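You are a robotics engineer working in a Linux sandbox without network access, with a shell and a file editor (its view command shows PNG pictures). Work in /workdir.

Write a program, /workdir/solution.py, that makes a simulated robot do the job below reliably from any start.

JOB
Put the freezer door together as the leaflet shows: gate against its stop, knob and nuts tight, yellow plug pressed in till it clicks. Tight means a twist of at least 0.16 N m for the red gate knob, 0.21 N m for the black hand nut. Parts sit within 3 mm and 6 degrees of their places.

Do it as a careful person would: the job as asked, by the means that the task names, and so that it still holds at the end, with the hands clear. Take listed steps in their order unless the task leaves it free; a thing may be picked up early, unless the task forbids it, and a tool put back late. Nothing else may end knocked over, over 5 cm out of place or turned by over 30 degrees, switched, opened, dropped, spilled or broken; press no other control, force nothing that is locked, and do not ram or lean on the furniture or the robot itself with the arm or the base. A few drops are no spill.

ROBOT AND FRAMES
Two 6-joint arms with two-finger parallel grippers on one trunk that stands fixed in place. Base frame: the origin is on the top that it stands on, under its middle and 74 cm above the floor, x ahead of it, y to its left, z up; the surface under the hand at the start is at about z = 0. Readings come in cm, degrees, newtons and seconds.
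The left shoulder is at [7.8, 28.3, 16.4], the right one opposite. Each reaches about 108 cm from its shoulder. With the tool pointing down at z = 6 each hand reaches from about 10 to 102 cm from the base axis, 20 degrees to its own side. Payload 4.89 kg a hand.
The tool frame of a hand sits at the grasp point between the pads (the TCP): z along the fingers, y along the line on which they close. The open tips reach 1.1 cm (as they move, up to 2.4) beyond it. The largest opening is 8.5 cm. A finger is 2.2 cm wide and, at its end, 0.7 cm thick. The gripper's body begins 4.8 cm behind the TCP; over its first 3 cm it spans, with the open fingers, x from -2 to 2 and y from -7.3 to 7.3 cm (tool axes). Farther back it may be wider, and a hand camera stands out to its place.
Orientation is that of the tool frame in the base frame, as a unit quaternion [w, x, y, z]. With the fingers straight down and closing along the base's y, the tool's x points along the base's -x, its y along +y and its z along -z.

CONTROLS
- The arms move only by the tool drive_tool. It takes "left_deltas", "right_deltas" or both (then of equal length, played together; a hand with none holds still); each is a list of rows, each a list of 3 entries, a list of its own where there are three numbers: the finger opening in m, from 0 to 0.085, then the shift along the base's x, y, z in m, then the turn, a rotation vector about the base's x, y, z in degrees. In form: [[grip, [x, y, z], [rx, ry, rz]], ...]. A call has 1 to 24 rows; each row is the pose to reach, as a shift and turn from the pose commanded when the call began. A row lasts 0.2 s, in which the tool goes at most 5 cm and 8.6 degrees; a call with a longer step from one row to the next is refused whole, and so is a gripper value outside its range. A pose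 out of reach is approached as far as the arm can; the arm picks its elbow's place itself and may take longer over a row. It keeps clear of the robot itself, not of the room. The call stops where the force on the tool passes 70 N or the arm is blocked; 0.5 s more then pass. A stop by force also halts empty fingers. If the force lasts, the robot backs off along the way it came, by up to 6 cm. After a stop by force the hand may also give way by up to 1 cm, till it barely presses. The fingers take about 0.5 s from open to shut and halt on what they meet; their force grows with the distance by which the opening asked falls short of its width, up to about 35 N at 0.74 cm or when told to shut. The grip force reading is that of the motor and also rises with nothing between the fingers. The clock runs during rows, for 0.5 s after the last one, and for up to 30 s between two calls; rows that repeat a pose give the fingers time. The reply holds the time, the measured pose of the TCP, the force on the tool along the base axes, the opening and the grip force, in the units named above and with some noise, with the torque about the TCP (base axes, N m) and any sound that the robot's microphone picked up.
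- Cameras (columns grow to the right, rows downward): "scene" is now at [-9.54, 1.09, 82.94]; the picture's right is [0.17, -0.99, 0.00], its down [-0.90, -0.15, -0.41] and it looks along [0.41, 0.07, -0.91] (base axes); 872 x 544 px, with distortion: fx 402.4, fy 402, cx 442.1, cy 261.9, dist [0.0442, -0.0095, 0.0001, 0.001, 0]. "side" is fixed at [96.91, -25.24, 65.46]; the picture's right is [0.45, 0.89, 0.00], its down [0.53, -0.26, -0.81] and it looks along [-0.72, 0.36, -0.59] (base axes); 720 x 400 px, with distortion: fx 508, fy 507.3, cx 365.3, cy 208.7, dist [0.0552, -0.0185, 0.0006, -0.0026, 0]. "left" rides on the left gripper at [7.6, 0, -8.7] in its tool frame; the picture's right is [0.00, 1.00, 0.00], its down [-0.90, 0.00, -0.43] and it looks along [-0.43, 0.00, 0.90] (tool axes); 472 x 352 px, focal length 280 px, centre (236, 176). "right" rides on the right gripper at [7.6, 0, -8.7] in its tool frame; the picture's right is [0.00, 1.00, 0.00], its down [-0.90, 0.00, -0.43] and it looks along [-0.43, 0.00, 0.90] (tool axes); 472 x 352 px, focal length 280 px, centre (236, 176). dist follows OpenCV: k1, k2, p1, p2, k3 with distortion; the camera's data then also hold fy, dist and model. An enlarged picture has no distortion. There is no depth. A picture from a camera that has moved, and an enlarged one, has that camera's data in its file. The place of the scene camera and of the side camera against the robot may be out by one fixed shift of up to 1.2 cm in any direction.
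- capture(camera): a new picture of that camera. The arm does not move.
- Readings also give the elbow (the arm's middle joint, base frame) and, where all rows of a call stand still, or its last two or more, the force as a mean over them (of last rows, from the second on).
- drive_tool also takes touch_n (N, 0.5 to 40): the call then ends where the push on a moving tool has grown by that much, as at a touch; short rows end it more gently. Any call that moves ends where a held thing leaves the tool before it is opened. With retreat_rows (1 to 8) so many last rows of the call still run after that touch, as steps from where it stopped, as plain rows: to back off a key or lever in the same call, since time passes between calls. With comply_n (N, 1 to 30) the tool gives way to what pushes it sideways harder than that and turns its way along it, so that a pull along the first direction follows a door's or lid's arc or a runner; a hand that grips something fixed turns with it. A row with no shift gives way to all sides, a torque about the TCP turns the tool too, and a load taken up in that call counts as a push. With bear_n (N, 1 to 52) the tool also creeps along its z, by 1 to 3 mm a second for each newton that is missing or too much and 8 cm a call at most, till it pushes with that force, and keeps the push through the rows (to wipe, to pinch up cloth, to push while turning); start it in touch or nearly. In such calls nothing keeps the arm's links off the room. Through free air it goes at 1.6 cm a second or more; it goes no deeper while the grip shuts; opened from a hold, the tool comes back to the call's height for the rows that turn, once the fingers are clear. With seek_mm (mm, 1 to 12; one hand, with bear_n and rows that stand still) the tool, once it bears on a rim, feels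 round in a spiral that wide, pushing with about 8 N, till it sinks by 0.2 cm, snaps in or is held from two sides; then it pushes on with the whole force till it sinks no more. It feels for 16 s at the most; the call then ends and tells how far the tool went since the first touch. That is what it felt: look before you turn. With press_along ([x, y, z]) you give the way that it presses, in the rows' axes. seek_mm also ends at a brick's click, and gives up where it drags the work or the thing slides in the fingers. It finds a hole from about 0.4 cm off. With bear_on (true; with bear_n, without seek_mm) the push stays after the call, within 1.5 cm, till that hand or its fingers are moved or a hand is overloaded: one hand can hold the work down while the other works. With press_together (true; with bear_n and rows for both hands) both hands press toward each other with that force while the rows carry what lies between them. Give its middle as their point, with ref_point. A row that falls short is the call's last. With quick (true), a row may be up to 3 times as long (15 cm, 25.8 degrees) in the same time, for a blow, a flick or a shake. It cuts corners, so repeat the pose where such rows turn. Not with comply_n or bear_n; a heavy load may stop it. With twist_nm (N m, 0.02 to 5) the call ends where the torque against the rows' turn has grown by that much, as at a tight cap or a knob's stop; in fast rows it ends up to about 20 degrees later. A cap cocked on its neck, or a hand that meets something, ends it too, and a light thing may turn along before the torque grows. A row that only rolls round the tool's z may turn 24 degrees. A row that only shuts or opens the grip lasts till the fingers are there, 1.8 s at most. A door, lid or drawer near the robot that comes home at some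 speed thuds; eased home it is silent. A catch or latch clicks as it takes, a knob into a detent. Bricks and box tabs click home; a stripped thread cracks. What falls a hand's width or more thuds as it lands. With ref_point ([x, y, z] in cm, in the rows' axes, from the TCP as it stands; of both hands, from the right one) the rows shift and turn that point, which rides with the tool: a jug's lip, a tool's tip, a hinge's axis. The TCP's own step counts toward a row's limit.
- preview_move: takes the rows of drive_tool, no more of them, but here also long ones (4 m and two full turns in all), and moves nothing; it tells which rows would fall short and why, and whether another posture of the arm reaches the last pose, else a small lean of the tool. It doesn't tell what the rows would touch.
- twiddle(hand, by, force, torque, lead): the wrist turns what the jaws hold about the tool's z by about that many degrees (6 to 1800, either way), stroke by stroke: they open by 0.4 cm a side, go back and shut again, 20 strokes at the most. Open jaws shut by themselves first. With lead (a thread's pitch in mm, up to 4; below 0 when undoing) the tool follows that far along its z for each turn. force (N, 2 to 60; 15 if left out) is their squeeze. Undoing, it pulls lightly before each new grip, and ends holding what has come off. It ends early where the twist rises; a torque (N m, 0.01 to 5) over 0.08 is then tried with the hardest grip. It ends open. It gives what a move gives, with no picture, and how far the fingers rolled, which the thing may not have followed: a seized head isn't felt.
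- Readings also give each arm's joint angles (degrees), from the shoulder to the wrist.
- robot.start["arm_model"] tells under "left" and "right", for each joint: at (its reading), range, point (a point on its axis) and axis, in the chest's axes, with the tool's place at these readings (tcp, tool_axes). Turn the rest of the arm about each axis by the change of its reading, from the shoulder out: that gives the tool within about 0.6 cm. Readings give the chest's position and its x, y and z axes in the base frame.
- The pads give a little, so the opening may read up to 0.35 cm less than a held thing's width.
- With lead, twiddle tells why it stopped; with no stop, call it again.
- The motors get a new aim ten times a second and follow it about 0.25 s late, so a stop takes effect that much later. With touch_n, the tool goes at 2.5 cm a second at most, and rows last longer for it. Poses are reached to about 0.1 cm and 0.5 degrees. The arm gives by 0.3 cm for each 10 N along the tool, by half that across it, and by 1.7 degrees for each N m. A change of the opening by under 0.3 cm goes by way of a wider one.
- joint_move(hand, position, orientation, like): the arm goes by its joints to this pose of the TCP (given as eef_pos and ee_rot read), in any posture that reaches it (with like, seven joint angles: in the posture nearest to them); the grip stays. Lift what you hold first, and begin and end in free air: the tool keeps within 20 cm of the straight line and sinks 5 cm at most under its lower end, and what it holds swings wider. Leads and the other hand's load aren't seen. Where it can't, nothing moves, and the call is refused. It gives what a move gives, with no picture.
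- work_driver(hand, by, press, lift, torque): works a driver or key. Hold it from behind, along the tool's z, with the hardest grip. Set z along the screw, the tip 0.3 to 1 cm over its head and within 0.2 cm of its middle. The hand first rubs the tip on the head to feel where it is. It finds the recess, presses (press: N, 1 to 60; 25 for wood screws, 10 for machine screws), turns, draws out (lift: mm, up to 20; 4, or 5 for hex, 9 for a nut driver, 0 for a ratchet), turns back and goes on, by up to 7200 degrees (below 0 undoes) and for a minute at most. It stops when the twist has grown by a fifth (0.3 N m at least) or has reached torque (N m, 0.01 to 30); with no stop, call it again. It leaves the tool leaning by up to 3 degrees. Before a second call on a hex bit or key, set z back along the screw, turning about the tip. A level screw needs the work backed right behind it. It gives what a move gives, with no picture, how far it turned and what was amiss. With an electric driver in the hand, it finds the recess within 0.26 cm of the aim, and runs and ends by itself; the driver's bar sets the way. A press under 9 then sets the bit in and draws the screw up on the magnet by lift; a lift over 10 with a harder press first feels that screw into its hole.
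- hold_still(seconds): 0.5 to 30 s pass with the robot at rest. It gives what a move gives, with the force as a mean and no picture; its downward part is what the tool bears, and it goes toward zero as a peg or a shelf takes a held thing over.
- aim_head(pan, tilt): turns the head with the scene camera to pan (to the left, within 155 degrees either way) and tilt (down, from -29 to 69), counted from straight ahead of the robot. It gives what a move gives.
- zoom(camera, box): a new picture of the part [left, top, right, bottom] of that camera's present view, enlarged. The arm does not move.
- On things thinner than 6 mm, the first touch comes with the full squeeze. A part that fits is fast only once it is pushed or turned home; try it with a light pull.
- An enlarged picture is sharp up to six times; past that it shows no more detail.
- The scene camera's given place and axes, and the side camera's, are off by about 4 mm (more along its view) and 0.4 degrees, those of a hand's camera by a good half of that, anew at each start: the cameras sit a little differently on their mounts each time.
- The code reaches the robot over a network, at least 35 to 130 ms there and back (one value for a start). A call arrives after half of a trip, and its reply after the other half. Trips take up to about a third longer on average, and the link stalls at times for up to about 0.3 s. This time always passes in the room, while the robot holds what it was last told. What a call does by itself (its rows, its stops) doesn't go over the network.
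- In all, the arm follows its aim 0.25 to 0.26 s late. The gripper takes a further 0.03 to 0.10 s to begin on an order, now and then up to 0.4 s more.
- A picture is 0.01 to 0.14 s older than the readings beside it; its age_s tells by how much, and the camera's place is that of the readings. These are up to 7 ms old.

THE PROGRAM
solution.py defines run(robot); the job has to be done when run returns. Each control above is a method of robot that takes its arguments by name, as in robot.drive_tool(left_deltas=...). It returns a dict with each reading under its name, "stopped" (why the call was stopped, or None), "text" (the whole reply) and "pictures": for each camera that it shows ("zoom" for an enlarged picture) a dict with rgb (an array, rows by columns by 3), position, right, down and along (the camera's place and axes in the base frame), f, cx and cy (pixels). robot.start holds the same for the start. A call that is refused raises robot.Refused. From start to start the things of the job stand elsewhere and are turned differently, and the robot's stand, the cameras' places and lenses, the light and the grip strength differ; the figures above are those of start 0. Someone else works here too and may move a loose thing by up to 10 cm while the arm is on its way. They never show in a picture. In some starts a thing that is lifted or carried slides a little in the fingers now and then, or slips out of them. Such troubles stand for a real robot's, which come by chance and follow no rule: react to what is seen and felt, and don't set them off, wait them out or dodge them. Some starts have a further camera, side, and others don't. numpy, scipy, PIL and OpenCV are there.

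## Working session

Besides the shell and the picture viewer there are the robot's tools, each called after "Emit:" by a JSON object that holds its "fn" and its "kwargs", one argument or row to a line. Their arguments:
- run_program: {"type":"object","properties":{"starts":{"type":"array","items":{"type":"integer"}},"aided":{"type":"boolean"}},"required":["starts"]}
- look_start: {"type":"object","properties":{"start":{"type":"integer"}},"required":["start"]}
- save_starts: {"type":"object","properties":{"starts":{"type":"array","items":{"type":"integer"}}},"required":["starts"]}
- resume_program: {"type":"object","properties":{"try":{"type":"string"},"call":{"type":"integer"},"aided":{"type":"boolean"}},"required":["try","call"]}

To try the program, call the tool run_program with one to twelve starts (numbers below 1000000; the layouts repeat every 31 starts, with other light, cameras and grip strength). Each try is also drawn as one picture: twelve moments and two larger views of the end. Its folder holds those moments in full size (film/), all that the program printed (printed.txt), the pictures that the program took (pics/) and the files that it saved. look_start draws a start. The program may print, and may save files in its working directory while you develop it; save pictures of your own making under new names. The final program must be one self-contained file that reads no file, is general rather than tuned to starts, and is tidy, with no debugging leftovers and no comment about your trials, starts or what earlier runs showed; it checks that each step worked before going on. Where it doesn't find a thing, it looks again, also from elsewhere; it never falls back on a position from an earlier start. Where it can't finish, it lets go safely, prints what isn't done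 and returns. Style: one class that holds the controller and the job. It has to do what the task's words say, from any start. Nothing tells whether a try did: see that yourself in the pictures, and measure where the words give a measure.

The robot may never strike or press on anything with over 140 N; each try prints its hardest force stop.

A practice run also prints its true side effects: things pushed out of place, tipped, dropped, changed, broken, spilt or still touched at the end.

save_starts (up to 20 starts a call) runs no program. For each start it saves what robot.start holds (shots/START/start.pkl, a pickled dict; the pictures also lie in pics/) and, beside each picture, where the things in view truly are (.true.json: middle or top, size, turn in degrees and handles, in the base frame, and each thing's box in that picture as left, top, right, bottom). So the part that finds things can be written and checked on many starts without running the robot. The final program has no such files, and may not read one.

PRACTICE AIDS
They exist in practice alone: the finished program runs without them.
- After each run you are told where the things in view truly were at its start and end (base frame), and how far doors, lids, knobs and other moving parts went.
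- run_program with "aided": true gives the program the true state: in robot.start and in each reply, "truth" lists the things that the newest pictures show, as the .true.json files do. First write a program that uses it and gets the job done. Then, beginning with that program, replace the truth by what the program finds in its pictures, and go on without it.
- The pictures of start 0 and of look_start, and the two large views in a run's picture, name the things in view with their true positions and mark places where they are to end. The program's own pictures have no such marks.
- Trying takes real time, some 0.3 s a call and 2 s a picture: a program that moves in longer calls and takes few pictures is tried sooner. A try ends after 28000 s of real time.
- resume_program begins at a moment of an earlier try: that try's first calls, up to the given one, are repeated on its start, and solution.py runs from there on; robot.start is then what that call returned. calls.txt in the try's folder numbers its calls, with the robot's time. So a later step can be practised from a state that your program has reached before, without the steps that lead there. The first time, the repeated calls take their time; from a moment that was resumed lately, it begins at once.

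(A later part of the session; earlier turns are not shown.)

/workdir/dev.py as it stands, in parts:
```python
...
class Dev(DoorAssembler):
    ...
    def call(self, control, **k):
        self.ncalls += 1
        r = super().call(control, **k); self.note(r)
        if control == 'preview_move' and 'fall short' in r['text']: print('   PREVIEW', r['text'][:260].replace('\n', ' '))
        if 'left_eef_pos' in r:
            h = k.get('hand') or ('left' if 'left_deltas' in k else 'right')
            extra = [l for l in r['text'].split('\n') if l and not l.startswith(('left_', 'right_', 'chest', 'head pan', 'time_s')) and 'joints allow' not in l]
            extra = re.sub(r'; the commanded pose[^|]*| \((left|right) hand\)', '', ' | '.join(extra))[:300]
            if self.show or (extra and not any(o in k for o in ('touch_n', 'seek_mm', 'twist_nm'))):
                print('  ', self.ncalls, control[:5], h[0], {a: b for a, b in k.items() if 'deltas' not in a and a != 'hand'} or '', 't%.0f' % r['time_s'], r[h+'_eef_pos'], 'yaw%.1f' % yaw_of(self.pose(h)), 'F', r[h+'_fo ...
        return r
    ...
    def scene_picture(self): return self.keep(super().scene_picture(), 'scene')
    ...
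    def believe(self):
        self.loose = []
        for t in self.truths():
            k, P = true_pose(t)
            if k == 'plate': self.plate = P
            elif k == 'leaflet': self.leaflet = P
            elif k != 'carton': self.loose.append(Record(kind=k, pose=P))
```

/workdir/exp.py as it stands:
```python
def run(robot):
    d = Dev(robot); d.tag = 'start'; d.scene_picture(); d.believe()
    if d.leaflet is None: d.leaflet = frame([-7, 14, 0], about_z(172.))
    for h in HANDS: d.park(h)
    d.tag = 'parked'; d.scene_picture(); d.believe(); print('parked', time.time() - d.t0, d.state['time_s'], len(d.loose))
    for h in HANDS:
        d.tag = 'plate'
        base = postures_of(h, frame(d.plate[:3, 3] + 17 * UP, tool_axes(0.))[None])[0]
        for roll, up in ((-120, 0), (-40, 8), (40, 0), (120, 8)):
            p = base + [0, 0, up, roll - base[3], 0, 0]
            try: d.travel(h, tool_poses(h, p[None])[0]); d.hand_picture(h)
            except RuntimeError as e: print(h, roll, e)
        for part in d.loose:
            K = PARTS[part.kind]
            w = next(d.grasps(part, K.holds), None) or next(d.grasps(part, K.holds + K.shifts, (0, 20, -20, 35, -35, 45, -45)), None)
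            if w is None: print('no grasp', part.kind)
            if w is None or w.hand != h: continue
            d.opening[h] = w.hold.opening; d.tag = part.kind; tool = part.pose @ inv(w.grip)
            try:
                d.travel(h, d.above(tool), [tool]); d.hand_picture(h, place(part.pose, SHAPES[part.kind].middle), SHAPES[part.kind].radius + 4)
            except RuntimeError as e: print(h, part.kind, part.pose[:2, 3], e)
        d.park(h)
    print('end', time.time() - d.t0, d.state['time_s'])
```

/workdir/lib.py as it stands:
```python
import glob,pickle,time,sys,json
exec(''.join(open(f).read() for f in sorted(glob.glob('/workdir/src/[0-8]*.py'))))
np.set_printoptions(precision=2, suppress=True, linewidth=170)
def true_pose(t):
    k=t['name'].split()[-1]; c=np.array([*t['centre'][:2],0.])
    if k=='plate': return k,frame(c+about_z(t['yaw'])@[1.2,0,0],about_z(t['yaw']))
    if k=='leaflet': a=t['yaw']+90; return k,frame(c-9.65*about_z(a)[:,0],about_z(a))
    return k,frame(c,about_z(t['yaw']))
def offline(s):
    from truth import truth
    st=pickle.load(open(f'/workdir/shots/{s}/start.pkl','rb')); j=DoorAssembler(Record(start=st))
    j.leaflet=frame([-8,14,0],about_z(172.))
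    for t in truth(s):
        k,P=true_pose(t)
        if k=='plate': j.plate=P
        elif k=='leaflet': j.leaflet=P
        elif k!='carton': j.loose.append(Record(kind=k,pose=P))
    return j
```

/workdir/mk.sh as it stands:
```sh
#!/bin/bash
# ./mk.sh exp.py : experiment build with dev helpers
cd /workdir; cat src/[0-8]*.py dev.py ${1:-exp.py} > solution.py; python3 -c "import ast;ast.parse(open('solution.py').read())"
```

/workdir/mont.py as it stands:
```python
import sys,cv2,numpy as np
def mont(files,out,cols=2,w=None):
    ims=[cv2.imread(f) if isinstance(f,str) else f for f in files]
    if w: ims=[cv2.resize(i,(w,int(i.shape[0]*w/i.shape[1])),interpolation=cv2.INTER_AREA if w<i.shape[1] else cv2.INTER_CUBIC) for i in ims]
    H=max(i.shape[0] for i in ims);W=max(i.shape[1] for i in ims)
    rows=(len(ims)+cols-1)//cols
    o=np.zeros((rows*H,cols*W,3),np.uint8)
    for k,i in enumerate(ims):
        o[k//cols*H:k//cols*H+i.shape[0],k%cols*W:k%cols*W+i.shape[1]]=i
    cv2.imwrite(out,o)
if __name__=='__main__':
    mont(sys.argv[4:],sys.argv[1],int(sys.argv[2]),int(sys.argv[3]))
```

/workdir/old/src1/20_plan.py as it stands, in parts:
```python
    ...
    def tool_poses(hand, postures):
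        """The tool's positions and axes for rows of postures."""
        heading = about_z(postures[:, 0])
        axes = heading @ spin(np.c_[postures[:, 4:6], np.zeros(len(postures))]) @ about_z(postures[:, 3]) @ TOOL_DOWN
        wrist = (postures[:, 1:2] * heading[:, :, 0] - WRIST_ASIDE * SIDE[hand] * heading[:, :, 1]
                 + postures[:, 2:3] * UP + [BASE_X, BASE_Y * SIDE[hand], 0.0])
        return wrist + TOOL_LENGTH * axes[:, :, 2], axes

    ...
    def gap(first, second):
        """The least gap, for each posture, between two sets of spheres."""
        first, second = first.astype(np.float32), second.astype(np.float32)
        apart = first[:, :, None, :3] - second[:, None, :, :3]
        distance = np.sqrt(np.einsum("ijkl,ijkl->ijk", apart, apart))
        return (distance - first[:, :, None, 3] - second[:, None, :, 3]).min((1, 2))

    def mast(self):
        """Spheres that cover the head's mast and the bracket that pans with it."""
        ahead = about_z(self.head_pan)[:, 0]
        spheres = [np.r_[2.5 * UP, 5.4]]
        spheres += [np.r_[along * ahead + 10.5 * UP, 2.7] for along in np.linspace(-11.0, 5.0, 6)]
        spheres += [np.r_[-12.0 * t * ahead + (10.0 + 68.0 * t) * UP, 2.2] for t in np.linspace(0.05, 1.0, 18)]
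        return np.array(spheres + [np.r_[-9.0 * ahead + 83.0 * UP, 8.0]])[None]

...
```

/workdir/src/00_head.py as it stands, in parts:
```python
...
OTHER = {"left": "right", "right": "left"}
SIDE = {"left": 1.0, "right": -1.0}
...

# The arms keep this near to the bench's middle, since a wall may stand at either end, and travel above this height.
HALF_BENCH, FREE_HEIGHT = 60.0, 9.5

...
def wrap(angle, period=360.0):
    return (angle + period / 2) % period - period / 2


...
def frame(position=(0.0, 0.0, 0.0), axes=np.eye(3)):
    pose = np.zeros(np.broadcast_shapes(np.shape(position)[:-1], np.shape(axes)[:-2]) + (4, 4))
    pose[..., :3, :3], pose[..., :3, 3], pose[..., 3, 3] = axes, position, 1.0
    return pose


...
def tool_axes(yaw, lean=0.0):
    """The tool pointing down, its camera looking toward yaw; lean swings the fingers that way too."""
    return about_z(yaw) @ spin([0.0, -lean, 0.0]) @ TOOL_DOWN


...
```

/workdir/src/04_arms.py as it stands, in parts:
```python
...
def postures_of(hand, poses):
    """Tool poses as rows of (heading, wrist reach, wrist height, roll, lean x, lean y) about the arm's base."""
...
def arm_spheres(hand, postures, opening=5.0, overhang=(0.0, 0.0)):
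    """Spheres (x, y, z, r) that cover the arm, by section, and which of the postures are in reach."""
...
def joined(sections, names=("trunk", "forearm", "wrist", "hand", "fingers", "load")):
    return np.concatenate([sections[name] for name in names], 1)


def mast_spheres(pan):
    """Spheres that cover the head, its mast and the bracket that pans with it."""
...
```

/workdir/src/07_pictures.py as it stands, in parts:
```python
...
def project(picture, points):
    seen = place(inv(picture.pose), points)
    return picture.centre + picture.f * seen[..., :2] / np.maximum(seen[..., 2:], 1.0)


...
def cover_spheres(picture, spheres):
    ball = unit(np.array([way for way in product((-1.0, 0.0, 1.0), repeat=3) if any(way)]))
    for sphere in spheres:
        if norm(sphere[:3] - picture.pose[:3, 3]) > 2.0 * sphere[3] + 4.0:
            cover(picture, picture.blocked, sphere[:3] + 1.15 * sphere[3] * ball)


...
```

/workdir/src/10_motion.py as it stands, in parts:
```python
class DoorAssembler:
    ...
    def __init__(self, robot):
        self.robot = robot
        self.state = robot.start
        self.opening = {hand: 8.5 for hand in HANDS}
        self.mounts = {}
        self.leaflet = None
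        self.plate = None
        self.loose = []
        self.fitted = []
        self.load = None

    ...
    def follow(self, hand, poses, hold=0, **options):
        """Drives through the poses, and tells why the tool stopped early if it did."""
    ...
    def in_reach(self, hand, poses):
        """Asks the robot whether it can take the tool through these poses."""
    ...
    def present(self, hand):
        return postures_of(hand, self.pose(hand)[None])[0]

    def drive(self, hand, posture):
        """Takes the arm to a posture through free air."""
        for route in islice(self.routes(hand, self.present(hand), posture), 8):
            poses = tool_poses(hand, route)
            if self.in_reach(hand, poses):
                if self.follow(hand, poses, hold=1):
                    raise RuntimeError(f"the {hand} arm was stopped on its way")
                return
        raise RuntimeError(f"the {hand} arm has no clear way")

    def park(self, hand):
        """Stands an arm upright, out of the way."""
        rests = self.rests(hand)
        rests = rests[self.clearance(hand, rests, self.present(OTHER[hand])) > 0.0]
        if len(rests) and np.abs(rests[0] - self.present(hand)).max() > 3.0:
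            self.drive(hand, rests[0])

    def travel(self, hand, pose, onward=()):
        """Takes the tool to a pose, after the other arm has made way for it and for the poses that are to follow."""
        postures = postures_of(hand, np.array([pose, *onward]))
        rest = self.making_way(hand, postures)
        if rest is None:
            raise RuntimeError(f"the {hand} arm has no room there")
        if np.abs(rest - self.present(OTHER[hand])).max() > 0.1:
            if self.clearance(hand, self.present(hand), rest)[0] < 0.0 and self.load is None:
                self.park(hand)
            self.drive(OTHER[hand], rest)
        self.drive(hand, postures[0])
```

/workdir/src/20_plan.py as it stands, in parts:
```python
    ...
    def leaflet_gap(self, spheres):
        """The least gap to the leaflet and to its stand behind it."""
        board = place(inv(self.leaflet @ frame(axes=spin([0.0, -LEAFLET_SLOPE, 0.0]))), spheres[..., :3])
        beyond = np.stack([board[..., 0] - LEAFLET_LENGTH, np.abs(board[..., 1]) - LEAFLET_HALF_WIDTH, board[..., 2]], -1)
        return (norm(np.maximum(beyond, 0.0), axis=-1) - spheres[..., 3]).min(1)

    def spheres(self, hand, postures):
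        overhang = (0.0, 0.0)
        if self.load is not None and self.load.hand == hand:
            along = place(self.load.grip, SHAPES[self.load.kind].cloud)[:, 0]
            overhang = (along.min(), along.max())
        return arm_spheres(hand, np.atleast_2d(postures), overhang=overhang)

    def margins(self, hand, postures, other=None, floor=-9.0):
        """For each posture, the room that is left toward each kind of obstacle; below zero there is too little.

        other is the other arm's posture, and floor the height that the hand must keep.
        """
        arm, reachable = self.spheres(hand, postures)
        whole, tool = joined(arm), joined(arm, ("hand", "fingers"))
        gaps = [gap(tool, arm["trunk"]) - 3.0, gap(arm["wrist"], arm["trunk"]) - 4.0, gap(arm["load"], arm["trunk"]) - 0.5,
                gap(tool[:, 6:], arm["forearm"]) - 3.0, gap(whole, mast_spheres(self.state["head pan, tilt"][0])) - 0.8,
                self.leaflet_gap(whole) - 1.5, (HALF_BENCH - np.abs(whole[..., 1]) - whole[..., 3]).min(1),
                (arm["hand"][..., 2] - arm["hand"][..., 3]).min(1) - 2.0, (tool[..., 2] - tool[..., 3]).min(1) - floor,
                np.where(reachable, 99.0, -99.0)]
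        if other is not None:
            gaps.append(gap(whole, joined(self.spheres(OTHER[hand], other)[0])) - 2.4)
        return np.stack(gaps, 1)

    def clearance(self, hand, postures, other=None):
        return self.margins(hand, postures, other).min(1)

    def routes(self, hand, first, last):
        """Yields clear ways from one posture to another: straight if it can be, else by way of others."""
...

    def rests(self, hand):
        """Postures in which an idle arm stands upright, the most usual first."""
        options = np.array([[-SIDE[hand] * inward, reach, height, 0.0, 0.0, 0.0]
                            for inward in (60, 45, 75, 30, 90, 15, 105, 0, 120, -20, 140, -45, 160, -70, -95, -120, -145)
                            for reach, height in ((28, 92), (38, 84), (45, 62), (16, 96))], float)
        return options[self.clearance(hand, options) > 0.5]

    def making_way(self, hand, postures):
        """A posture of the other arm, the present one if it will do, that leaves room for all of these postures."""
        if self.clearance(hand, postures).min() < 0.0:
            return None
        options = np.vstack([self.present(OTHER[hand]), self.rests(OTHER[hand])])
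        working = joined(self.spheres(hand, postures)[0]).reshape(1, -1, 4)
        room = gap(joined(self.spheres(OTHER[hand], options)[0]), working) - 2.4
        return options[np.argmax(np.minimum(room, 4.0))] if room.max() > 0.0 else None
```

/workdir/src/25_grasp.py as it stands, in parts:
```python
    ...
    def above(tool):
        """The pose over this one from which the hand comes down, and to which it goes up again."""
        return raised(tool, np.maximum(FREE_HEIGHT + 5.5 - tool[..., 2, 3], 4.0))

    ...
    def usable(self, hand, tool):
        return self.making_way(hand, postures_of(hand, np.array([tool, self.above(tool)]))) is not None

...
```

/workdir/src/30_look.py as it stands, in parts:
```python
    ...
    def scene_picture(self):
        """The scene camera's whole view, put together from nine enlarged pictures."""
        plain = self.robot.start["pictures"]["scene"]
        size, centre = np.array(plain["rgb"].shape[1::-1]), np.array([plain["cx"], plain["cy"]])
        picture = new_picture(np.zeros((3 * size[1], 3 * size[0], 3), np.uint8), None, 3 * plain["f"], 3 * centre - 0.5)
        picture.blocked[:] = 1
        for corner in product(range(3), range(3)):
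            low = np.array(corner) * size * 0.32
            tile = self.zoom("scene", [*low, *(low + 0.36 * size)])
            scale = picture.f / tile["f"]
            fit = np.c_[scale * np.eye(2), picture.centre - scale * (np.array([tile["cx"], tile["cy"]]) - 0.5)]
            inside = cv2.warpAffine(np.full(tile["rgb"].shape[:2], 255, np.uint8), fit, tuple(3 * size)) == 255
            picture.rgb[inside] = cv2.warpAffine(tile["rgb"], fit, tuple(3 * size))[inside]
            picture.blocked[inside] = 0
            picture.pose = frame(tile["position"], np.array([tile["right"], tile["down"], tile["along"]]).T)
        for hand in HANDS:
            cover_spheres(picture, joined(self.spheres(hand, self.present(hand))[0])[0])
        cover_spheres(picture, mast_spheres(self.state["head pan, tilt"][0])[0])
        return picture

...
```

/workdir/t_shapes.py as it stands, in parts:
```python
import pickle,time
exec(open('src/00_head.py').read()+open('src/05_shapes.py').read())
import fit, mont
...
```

Emit:
{"fn": "run_program", "kwargs": {
  "starts": [2,14,19],
  "aided": true
}}

```text
start 2: the program ran to its end; ended at 88 s after 75 calls; force stops 0; side effects: none; picture: runs/022_start2/film.png
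truly, at the start (base frame, cm): round steel door plate middle [29.5, 3.6, 4.0], turned -2.0 degrees; red port seal middle [7.2, -26.1, 0.8], turned -17.0 degrees; white slide gate middle [36.6, -19.0, 1.8], turned 169.0 degrees; pressure bar middle [3.6, 26.8, 0.6], turned -166.0 degrees; gate spring middle [9.2, 1.1, 1.0], turned 133.0 degrees; gate spring middle [22.2, 26.4, 1.0], turned -176.0 degrees; steel chute middle [29.9, -29.3, 2.5], turned -2.0 degrees; steel filler neck middle [25.1, 43.4, 2.4], turned 53.0 degrees; black hand nut middle [31.2, 31.0, 0.9], turned -150.0 degrees; black hand nut middle [15.9, 25.2, 0.9], turned -6.0 degrees; red gate knob middle [-0.4, -15.2, 1.5], turned -63.0 degrees; yellow filler plug middle [8.0, 7.4, 1.4], turned -165.0 degrees
truly, at the end (base frame, cm): round steel door plate middle [29.5, 3.6, 4.0], turned -2.0 degrees; red port seal middle [7.2, -26.1, 0.8], turned -17.0 degrees; white slide gate middle [36.6, -19.0, 1.8], turned 169.0 degrees; pressure bar middle [3.6, 26.8, 0.6], turned -166.0 degrees; gate spring middle [9.2, 1.1, 1.0], turned 133.0 degrees; gate spring middle [22.2, 26.4, 1.0], turned -176.0 degrees; steel chute middle [29.9, -29.3, 2.5], turned -2.0 degrees; steel filler neck middle [25.1, 43.4, 2.4], turned 53.0 degrees; black hand nut middle [31.2, 31.0, 0.9], turned -150.0 degrees; black hand nut middle [15.9, 25.2, 0.9], turned -6.0 degrees; red gate knob middle [-0.4, -15.2, 1.5], turned -63.0 degrees; yellow filler plug middle [8.0, 7.4, 1.4], turned -165.0 degrees
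parked 40.8261501789093 11.0 11
right plug [8.  7.4] the left arm has no clear way
right bar [ 3.6 26.8] the left arm has no clear way
right nut [15.9 25.2] the left arm has no clear way
end 131.69907641410828 88.0

start 14: the program ran to its end; ended at 91 s after 85 calls; force stops 0; side effects: none; picture: runs/022_start14/film.png
truly, at the start (base frame, cm): round steel door plate middle [33.1, -6.0, 4.0], turned -85.0 degrees; red port seal middle [10.4, -2.5, 0.8], turned 90.0 degrees; white slide gate middle [29.1, 28.0, 1.8], turned -102.0 degrees; pressure bar middle [23.6, -29.8, 0.6], turned 147.0 degrees; gate spring middle [22.3, -37.5, 1.0], turned -124.0 degrees; gate spring middle [32.6, -37.6, 1.0], turned -98.0 degrees; steel chute middle [15.5, 16.2, 2.5], turned -5.0 degrees; steel filler neck middle [38.8, -34.6, 2.4], turned -5.0 degrees; black hand nut middle [26.3, -45.7, 0.9], turned -158.0 degrees; black hand nut middle [44.1, -44.0, 0.9], turned -91.0 degrees; red gate knob middle [22.3, 11.4, 1.5], turned -98.0 degrees; yellow filler plug middle [34.3, -26.6, 1.4], turned 177.0 degrees; door leaflet middle [64.0, -18.2, 13.3], turned -90.0 degrees
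truly, at the end (base frame, cm): round steel door plate middle [33.1, -6.0, 4.0], turned -85.0 degrees; red port seal middle [10.4, -2.5, 0.8], turned 90.0 degrees; white slide gate middle [29.1, 28.0, 1.8], turned -102.0 degrees; pressure bar middle [23.6, -29.8, 0.6], turned 147.0 degrees; gate spring middle [22.3, -37.5, 1.0], turned -124.0 degrees; gate spring middle [32.6, -37.6, 1.0], turned -98.0 degrees; steel chute middle [15.5, 16.2, 2.5], turned -5.0 degrees; steel filler neck middle [38.8, -34.6, 2.4], turned -5.0 degrees; black hand nut middle [26.3, -45.7, 0.9], turned -158.0 degrees; black hand nut middle [44.1, -44.0, 0.9], turned -91.0 degrees; red gate knob middle [22.3, 11.4, 1.5], turned -98.0 degrees; yellow filler plug middle [34.3, -26.6, 1.4], turned 177.0 degrees
0.8, 0.6, -0.2] M [0.03, -0.01, -0.03] w 2.84 0.1 hardest press of base, trunk or arm so far: 38 N | stops so far: 1
   51 drive l  t47 [32.76, -37.47, 15.2] yaw-7.8 F [0.6, 0.3, 0.0] M [0.01, 0.02, -0.01] w 2.84 0.2 hardest press of base, trunk or arm so far: 38 N | stops so far: 1
   54 drive l  t52 [8.3, 11.03, 67.76] yaw-60.1 F [0.1, -1.2, 0.6] M [0.0, 0.0, 0.03] w 2.84 0.1 hardest press of base, trunk or arm so far: 38 N | stops so far: 1
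   56 drive r  t57 [33.15, -7.27, 16.92] yaw-85.5 F [-0.4, 0.0, -0.1] M [0.02, 0.02, 0.01] w 8.5 0.0 hardest press of base, trunk or arm so far: 38 N | stops so far: 1
   59 drive r  t60 [33.22, -7.19, 25.03] yaw-5.7 F [-0.6, 0.5, -0.6] M [0.01, -0.01, 0.01] w 8.5 0.1 hardest press of base, trunk or arm so far: 38 N | stops so far: 1
   62 drive r  t63 [33.27, -7.14, 17.03] yaw74.2 F [-0.7, 0.4, -0.1] M [-0.02, -0.03, -0.02] w 8.5 0.1 hardest press of base, trunk or arm so far: 38 N | stops so far: 1
   65 drive r  t66 [33.15, -7.18, 25.02] yaw154.3 F [-0.6, -0.9, 0.3] M [-0.04, -0.02, -0.03] w 8.5 0.0 hardest press of base, trunk or arm so far: 38 N | stops so far: 1
   68 drive r  t71 [16.78, 14.53, 15.45] yaw2.4 F [0.0, 0.0, 0.4] M [-0.02, 0.01, 0.02] w 1.69 0.0 hardest press of base, trunk or arm so far: 38 N | stops so far: 1
   69 drive r  t72 [15.42, 15.43, 15.02] yaw-4.5 F [-0.3, 0.2, 0.2] M [-0.02, 0.02, 0.0] w 1.69 0.0 hardest press of base, trunk or arm so far: 38 N | stops so far: 1
   72 drive r  t79 [33.11, -40.77, 14.77] yaw-7.1 F [0.4, -0.6, 0.1] M [0.01, -0.01, 0.03] w 4.53 0.1 hardest press of base, trunk or arm so far: 38 N | stops so far: 1
   73 drive r  t80 [26.99, -45.8, 15.05] yaw-7.8 F [0.7, 0.6, 0.5] M [0.02, 0.0, 0.01] w 4.53 0.0 hardest press of base, trunk or arm so far: 38 N | stops so far: 1
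   76 drive r  t82 [44.2, -44.02, 14.97] yaw-30.9 F [-0.3, -0.8, 0.3] M [0.0, 0.03, -0.01] w 4.53 0.0 hardest press of base, trunk or arm so far: 38 N | stops so far: 1
   79 drive r  t84 [34.15, -26.62, 14.95] yaw-3.3 F [0.2, -0.5, 0.0] M [0.01, 0.0, -0.02] w 3.17 0.2 hardest press of base, trunk or arm so far: 38 N | stops so far: 1
   82 drive r  t87 [38.87, -34.57, 15.07] yaw-4.8 F [-0.5, -0.2, -0.1] M [-0.03, -0.02, -0.03] w 5.71 0.0 hardest press of base, trunk or arm so far: 38 N | stops so far: 1
   85 drive r  t91 [8.31, -11.23, 67.68] yaw59.7 F [-0.6, -0.2, -0.1] M [0.03, -0.01, 0.01] w 5.71 0.0 hardest press of base, trunk or arm so far: 38 N | stops so far: 1
end 138.98982644081116 90.9

start 19: the program ran to its end; ended at 84 s after 86 calls; force stops 0; side effects: none; picture: runs/022_start19/film.png
truly, at the start (base frame, cm): round steel door plate middle [25.0, 5.2, 4.0], turned -90.0 degrees; red port seal middle [3.7, 25.4, 0.8], turned 138.0 degrees; white slide gate middle [17.6, 36.3, 1.8], turned 23.0 degrees; pressure bar middle [12.8, -19.2, 0.6], turned 107.0 degrees; gate spring middle [9.7, 15.1, 1.0], turned 22.0 degrees; gate spring middle [27.6, -23.7, 1.0], turned 17.0 degrees; steel chute middle [36.3, 26.5, 2.5], turned 127.0 degrees; steel filler neck middle [3.4, -12.6, 2.4], turned -73.0 degrees; black hand nut middle [18.4, -40.0, 0.9], turned -65.0 degrees; black hand nut middle [11.5, -30.9, 0.9], turned 27.0 degrees; red gate knob middle [19.2, 25.4, 1.5], turned -10.0 degrees; yellow filler plug middle [30.1, -17.2, 1.4], turned 0.0 degrees; door leaflet middle [58.2, 11.0, 13.3], turned -84.0 degrees; glove carton middle [63.0, 51.0, 6.0], turned -95.0 degrees
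truly, at the end (base frame, cm): round steel door plate middle [25.0, 5.2, 4.0], turned -90.0 degrees; red port seal middle [3.7, 25.4, 0.8], turned 138.0 degrees; white slide gate middle [17.6, 36.3, 1.8], turned 23.0 degrees; pressure bar middle [12.8, -19.2, 0.6], turned 107.0 degrees; gate spring middle [9.7, 15.1, 1.0], turned 22.0 degrees; gate spring middle [27.6, -23.7, 1.0], turned 17.0 degrees; steel chute middle [36.3, 26.5, 2.5], turned 127.0 degrees; steel filler neck middle [3.4, -12.6, 2.4], turned -73.0 degrees; black hand nut middle [18.4, -40.0, 0.9], turned -65.0 degrees; black hand nut middle [11.5, -30.9, 0.9], turned 27.0 degrees; red gate knob middle [19.2, 25.4, 1.5], turned -10.0 degrees; yellow filler plug middle [30.1, -17.2, 1.4], turned 0.0 degrees
parked 40.43734312057495 9.7 11
end 130.79138469696045 83.7
```

```bash
cd /workdir; head -12 runs/022_start14/printed.txt | cut -c1-420; head -30 runs/022_start14/calls.txt | cut -c1-200 | tail -22; ls runs/022_start14 | head -50; du -sh runs/022_start14
```

```text
parked 43.630449533462524 11.5 11
   46 drive l  t41 [21.89, 9.85, 14.81] yaw-37.8 F [-0.7, 0.1, -0.3] M [0.0, 0.02, -0.01] w 4.34 0.1 the left forearm leant on something, up to 44 N | hardest press of base, trunk or arm so far: 38 N | stops so far: 1 | stopped in row 6: the arm was blocked (forearm on something outside)
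left knob [22.3 11.4] the left arm was stopped on its way
   48 drive l  t45 [22.18, -37.6, 14.84] yaw-64.1 F [0.8, 0.6, -0.2] M [0.03, -0.01, -0.03] w 2.84 0.1 hardest press of base, trunk or arm so far: 38 N | stops so far: 1
   51 drive l  t47 [32.76, -37.47, 15.2] yaw-7.8 F [0.6, 0.3, 0.0] M [0.01, 0.02, -0.01] w 2.84 0.2 hardest press of base, trunk or arm so far: 38 N | stops so far: 1
   54 drive l  t52 [8.3, 11.03, 67.76] yaw-60.1 F [0.1, -1.2, 0.6] M [0.0, 0.0, 0.03] w 2.84 0.1 hardest press of base, trunk or arm so far: 38 N | stops so far: 1
   56 drive r  t57 [33.15, -7.27, 16.92] yaw-85.5 F [-0.4, 0.0, -0.1] M [0.02, 0.02, 0.01] w 8.5 0.0 hardest press of base, trunk or arm so far: 38 N | stops so far: 1
   59 drive r  t60 [33.22, -7.19, 25.03] yaw-5.7 F [-0.6, 0.5, -0.6] M [0.01, -0.01, 0.01] w 8.5 0.1 hardest press of base, trunk or arm so far: 38 N | stops so far: 1
   62 drive r  t63 [33.27, -7.14, 17.03] yaw74.2 F [-0.7, 0.4, -0.1] M [-0.02, -0.03, -0.02] w 8.5 0.1 hardest press of base, trunk or arm so far: 38 N | stops so far: 1
   65 drive r  t66 [33.15, -7.18, 25.02] yaw154.3 F [-0.6, -0.9, 0.3] M [-0.04, -0.02, -0.03] w 8.5 0.0 hardest press of base, trunk or arm so far: 38 N | stops so far: 1
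   68 drive r  t71 [16.78, 14.53, 15.45] yaw2.4 F [0.0, 0.0, 0.4] M [-0.02, 0.01, 0.02] w 1.69 0.0 hardest press of base, trunk or arm so far: 38 N | stops so far: 1
   69 drive r  t72 [15.42, 15.43, 15.02] yaw-4.5 F [-0.3, 0.2, 0.2] M [-0.02, 0.02, 0.0] w 1.69 0.0 hardest press of base, trunk or arm so far: 38 N | stops so far: 1
9 1.4 s zoom
10 1.6 s preview_move
11 5.2 s drive_tool
12 5.3 s preview_move
13 9.9 s drive_tool
14 11.5 s drive_tool
15 11.6 s zoom
16 11.7 s zoom
17 11.9 s zoom
18 12.1 s zoom
19 12.2 s zoom
20 12.4 s zoom
21 12.6 s zoom
22 12.7 s zoom
23 12.9 s zoom
24 13.1 s preview_move
25 16.7 s drive_tool
26 16.7 s zoom
27 16.8 s preview_move
28 19.8 s drive_tool
29 19.9 s zoom
30 20.0 s preview_move
calls.txt
film
film.png
p001_scene_start.jpg
p001_scene_start.pkl
p002_scene_parked.jpg
p002_scene_parked.pkl
p003_left_plate.jpg
p003_left_plate.pkl
p004_left_plate.jpg
p004_left_plate.pkl
p005_left_plate.jpg
p005_left_plate.pkl
p006_left_plate.jpg
p006_left_plate.pkl
p007_left_gate.jpg
p007_left_gate.pkl
p008_left_bar.jpg
p008_left_bar.pkl
p009_left_seal.jpg
p009_left_seal.pkl
p010_left_spring.jpg
p010_left_spring.pkl
p011_left_spring.jpg
p011_left_spring.pkl
p012_right_plate.jpg
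p012_right_plate.pkl
p013_right_plate.jpg
p013_right_plate.pkl
p014_right_plate.jpg
p014_right_plate.pkl
p015_right_plate.jpg
p015_right_plate.pkl
p016_right_chute.jpg
p016_right_chute.pkl
p017_right_nut.jpg
p017_right_nut.pkl
p018_right_nut.jpg
p018_right_nut.pkl
p019_right_plug.jpg
p019_right_plug.pkl
p020_right_neck.jpg
p020_right_neck.pkl
pics
printed.txt
solution.py
22M	runs/022_start14
```

View /workdir/runs/022_start14/film.png

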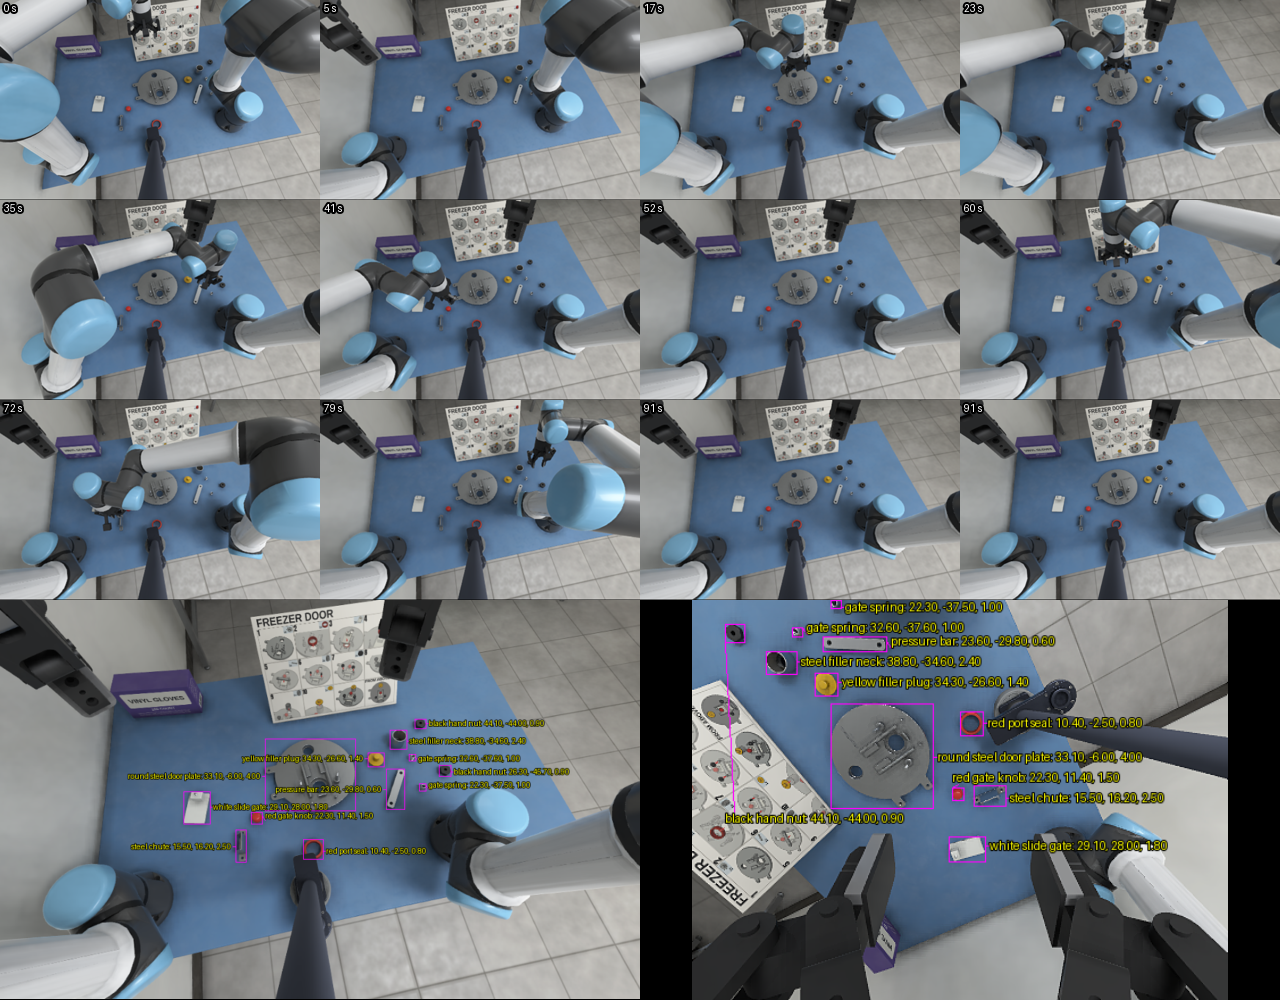

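```bash
cd /workdir && cat >> lib.py <<'E'
def load(f):
    f=f.replace('.jpg','.pkl'); d=pickle.load(open(f,'rb')); d['blocked']=cv2.imdecode(d['blocked'],0)
    return Record(**d,rgb=cv2.imread(f.replace('.pkl','.jpg'))[:,:,::-1].copy(),layers={},file=f)
def ortho(p,x=(-45,95),y=(-100,100),res=.25,z=0,grid=10):
    X,Y=np.meshgrid(np.arange(x[1],x[0],-res),np.arange(y[1],y[0],-res),indexing='ij'); q=project(p,np.stack([X,Y,z+0*X],2)).astype(np.float32)
    rgb=p.rgb.copy(); rgb[p.blocked>0]//=2
    o=cv2.remap(rgb,q[...,0],q[...,1],cv2.INTER_LINEAR)[:,:,::-1].copy()
    if grid: o[(np.abs(wrap(X,grid))<res*1.1)&(np.abs(wrap(Y,grid))<res*1.1)]=(0,255,255)
    return o
E
python3 - <<'E'
from lib import *
import mont
T=frame([21.89,9.85,14.81],tool_axes(-37.8)); P=postures_of('left',T[None]); print(P)
A,_=arm_spheres('left',P)
for k,v in A.items(): print(k,(v[0,:,1]+v[0,:,3]).max().round(1), v[0,(v[0,:,1]+v[0,:,3]).argmax()])
mont.mont([ortho(load(f'runs/022_start{s}/p002_scene_parked.pkl')) for s in (14,19,2)]+[ortho(load('runs/022_start14/p001_scene_start.pkl'))],'/tmp/m.png',2)
E
```

```text
[[-41.76  33.26  39.01   3.96   0.    -0.  ]]
trunk 49.5 [ 6.  42.   0.   7.5]
forearm 53.2 [-4.29 47.57 57.35  5.6 ]
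wrist 31.6 [24.22 27.48 39.01  4.1 ]
hand 16.5 [15.88 14.51 24.11  2.  ]
fingers 13.3 [23.73 12.22 16.26  1.1 ]
load 10.8 [21.89  9.85 12.76  1.  ]
```

View /tmp/m.png

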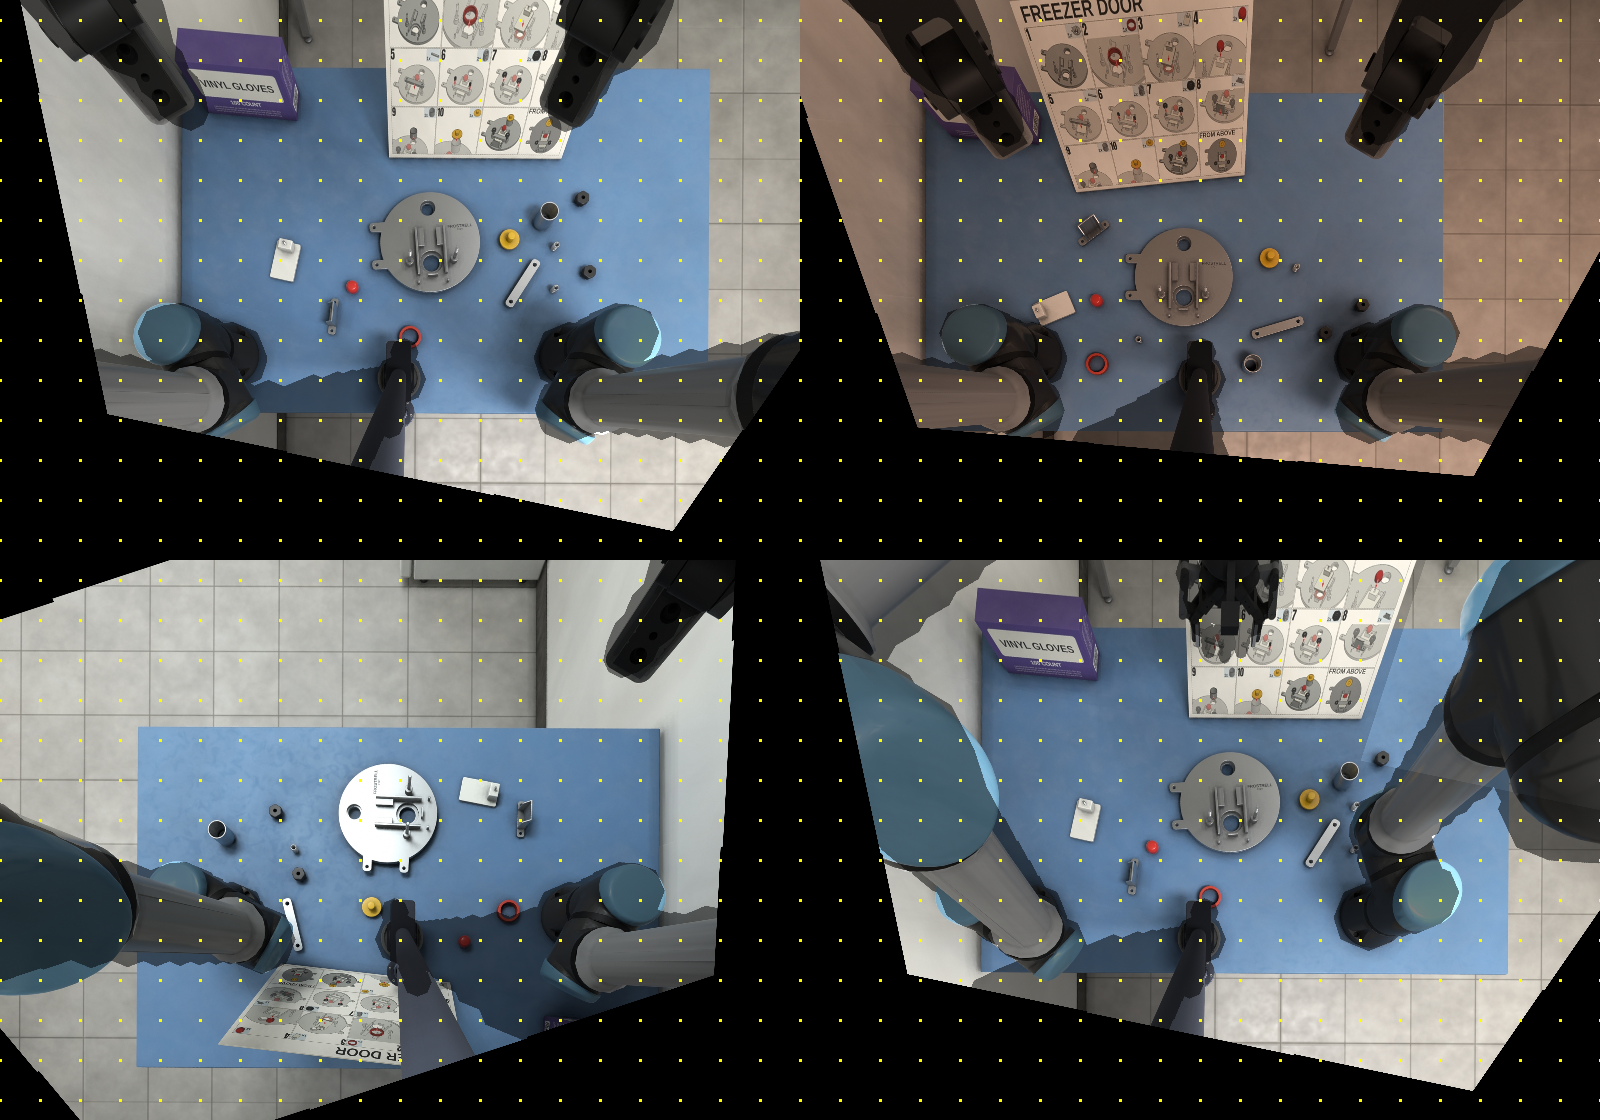

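```bash
cd /workdir && python3 - <<'E'
def sub(f,*pairs):
    s=open(f).read()
    for a,b in zip(pairs[::2],pairs[1::2]):
        assert a in s,(f,a); s=s.replace(a,b)
    open(f,'w').write(s)
sub('src/00_head.py','''# The arms keep this near to the bench's middle, since a wall may stand at either end, and travel above this height.
HALF_BENCH, FREE_HEIGHT = 60.0, 9.5''','''# The room to either side that the robot takes up anyway, and the height above which the fingers travel.
OWN_ROOM, FREE_HEIGHT = 52.0, 9.5''')
sub('src/10_motion.py','''        self.leaflet = None
''','''        self.ends = np.array([-OWN_ROOM, OWN_ROOM])
        self.leaflet = None
''','''        rest = self.making_way(hand, postures)
        if rest is None:
            raise RuntimeError(f"the {hand} arm has no room there")
        if np.abs(rest - self.present(OTHER[hand])).max() > 0.1:
            if self.clearance(hand, self.present(hand), rest)[0] < 0.0 and self.load is None:
                self.park(hand)
            self.drive(OTHER[hand], rest)
        self.drive(hand, postures[0])
''','''        rests = self.making_way(hand, postures)
        if not len(rests):
            raise RuntimeError(f"the {hand} arm has no room there")
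        if np.abs(rests[0] - self.present(OTHER[hand])).max() > 0.1:
            self.drive(OTHER[hand], rests[:4])
        self.drive(hand, postures[:1])
''','''    def drive(self, hand, posture):
        """Takes the arm to a posture through free air."""
        for route in islice(self.routes(hand, self.present(hand), posture), 8):
            poses = tool_poses(hand, route)
            if self.in_reach(hand, poses):
                if self.follow(hand, poses, hold=1):
                    raise RuntimeError(f"the {hand} arm was stopped on its way")
                return
''','''    def drive(self, hand, postures):
        """Takes the arm through free air to the first of these postures to which there is a way."""
        for posture in postures:
            for route in islice(self.routes(hand, self.present(hand), posture), 6):
                poses = tool_poses(hand, route)
                if self.in_reach(hand, poses):
                    if self.follow(hand, poses, hold=1):
                        raise RuntimeError(f"the {hand} arm was stopped on its way")
                    return
''','''self.drive(hand, rests[0])''','''self.drive(hand, rests[:4])''')
s=open('src/20_plan.py').read()
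s=s[:s.index('    def rests(')]+'''    def rests(self, hand):
        """Postures in which an idle arm stands upright, as far round as it can swing, the most usual first."""
        headings = np.arange(-160.0, 161.0, 10.0)
        stances = [(28, 92), (38, 84), (16, 96), (45, 62)]
        options = np.array([[heading, *stance, 0.0, 0.0, 0.0] for heading, stance in product(headings, stances)])
        clear = (self.clearance(hand, options) > 0.3).reshape(len(headings), -1)
        stretch = np.cumsum(~clear.any(1))
        here = np.argmin(np.abs(headings - self.present(hand)[0]) + 999.0 * ~clear.any(1))
        unusual = np.abs(headings + 60.0 * SIDE[hand])[:, None] + 12.0 * np.arange(len(stances))
        keep = (clear & (stretch == stretch[here])[:, None]).ravel()
        return options[keep][np.argsort(unusual.ravel()[keep])]

    def making_way(self, hand, postures):
        """Postures of the other arm that leave room for all of these, the present one first if it will do."""
        if self.clearance(hand, postures).min() < 0.0:
            return []
        options = np.vstack([self.present(OTHER[hand]), self.rests(OTHER[hand])])
        working = joined(self.spheres(hand, postures)[0]).reshape(1, -1, 4)
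        room = gap(joined(self.spheres(OTHER[hand], options)[0]), working) - 2.4
        order = np.argsort(0.04 * np.arange(len(room)) - np.minimum(room, 3.0))
        return options[order][room[order] > 0.0]
'''
open('src/20_plan.py','w').write(s)
sub('src/20_plan.py','''self.leaflet_gap(whole) - 1.5, (HALF_BENCH - np.abs(whole[..., 1]) - whole[..., 3]).min(1),
''','''self.leaflet_gap(whole) - 1.5, (self.ends[1] - whole[..., 1] - whole[..., 3]).min(1),
                (whole[..., 1] - whole[..., 3] - self.ends[0]).min(1),
''')
sub('src/25_grasp.py','return self.making_way(hand, postures_of(hand, np.array([tool, self.above(tool)]))) is not None','return len(self.making_way(hand, postures_of(hand, np.array([tool, self.above(tool)])))) > 0')
sub('src/30_look.py','''        cover_spheres(picture, mast_spheres(self.state["head pan, tilt"][0])[0])
''','''        mast = mast_spheres(self.state["head pan, tilt"][0])[0]
        cover_spheres(picture, mast[mast[:, 2] < 40.0])
''')
sub('exp.py',"d.tag = 'start'; d.scene_picture(); d.believe()","d.believe()")
sub('dev.py',"and 'joints allow' not in l]","and 'joints allow' not in l and 'so far' not in l]")
E
cat > sub.py <<'E'
def sub(f,*pairs):
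    s=open('/workdir/'+f).read()
    for a,b in zip(pairs[::2],pairs[1::2]):
        assert a in s,(f,a); s=s.replace(a,b)
    open('/workdir/'+f,'w').write(s)
E
./mk.sh; export OMP_NUM_THREADS=1; python3 feas.py 2 14
```

```text
2 seal[  7. -26.] INDIRECT left lean 45 w0.9 r-1.1 to [ 45. -27.] r(gate 2.4 1.0) knob[ -0. -15.] INDIRECT right lean 45 w2.9 r-0.3 to [ 30. -15.] bar[ 4. 27.] INDIRECT right lean 20 w2.2 r1.7 to [39. 39.] spring[9. 1.] INDIRECT right lean 35 w1.44 r0.4 to [18. 18.] r(spring 2.5 0.7) r r r r plug[8. 7.] INDIRECT right lean 35 w1.78 r2.0 to [18. 18.] 5.4
14 seal[10. -2.] INDIRECT left lean 35 w0.9 r1.7 to [18.  6.] l r l(bar 2.4 0.4) l(spring 2.0 0.7) l(spring 2.2 0.7) nut[ 26. -46.] INDIRECT left lean 20 w3.15 r1.8 to [ 24. -42.] nut[ 44. -44.] INDIRECT right lean 35 w3.15 r2.1 to [ 33. -42.] r(chute 2.3 0.1) l r 4.8
```

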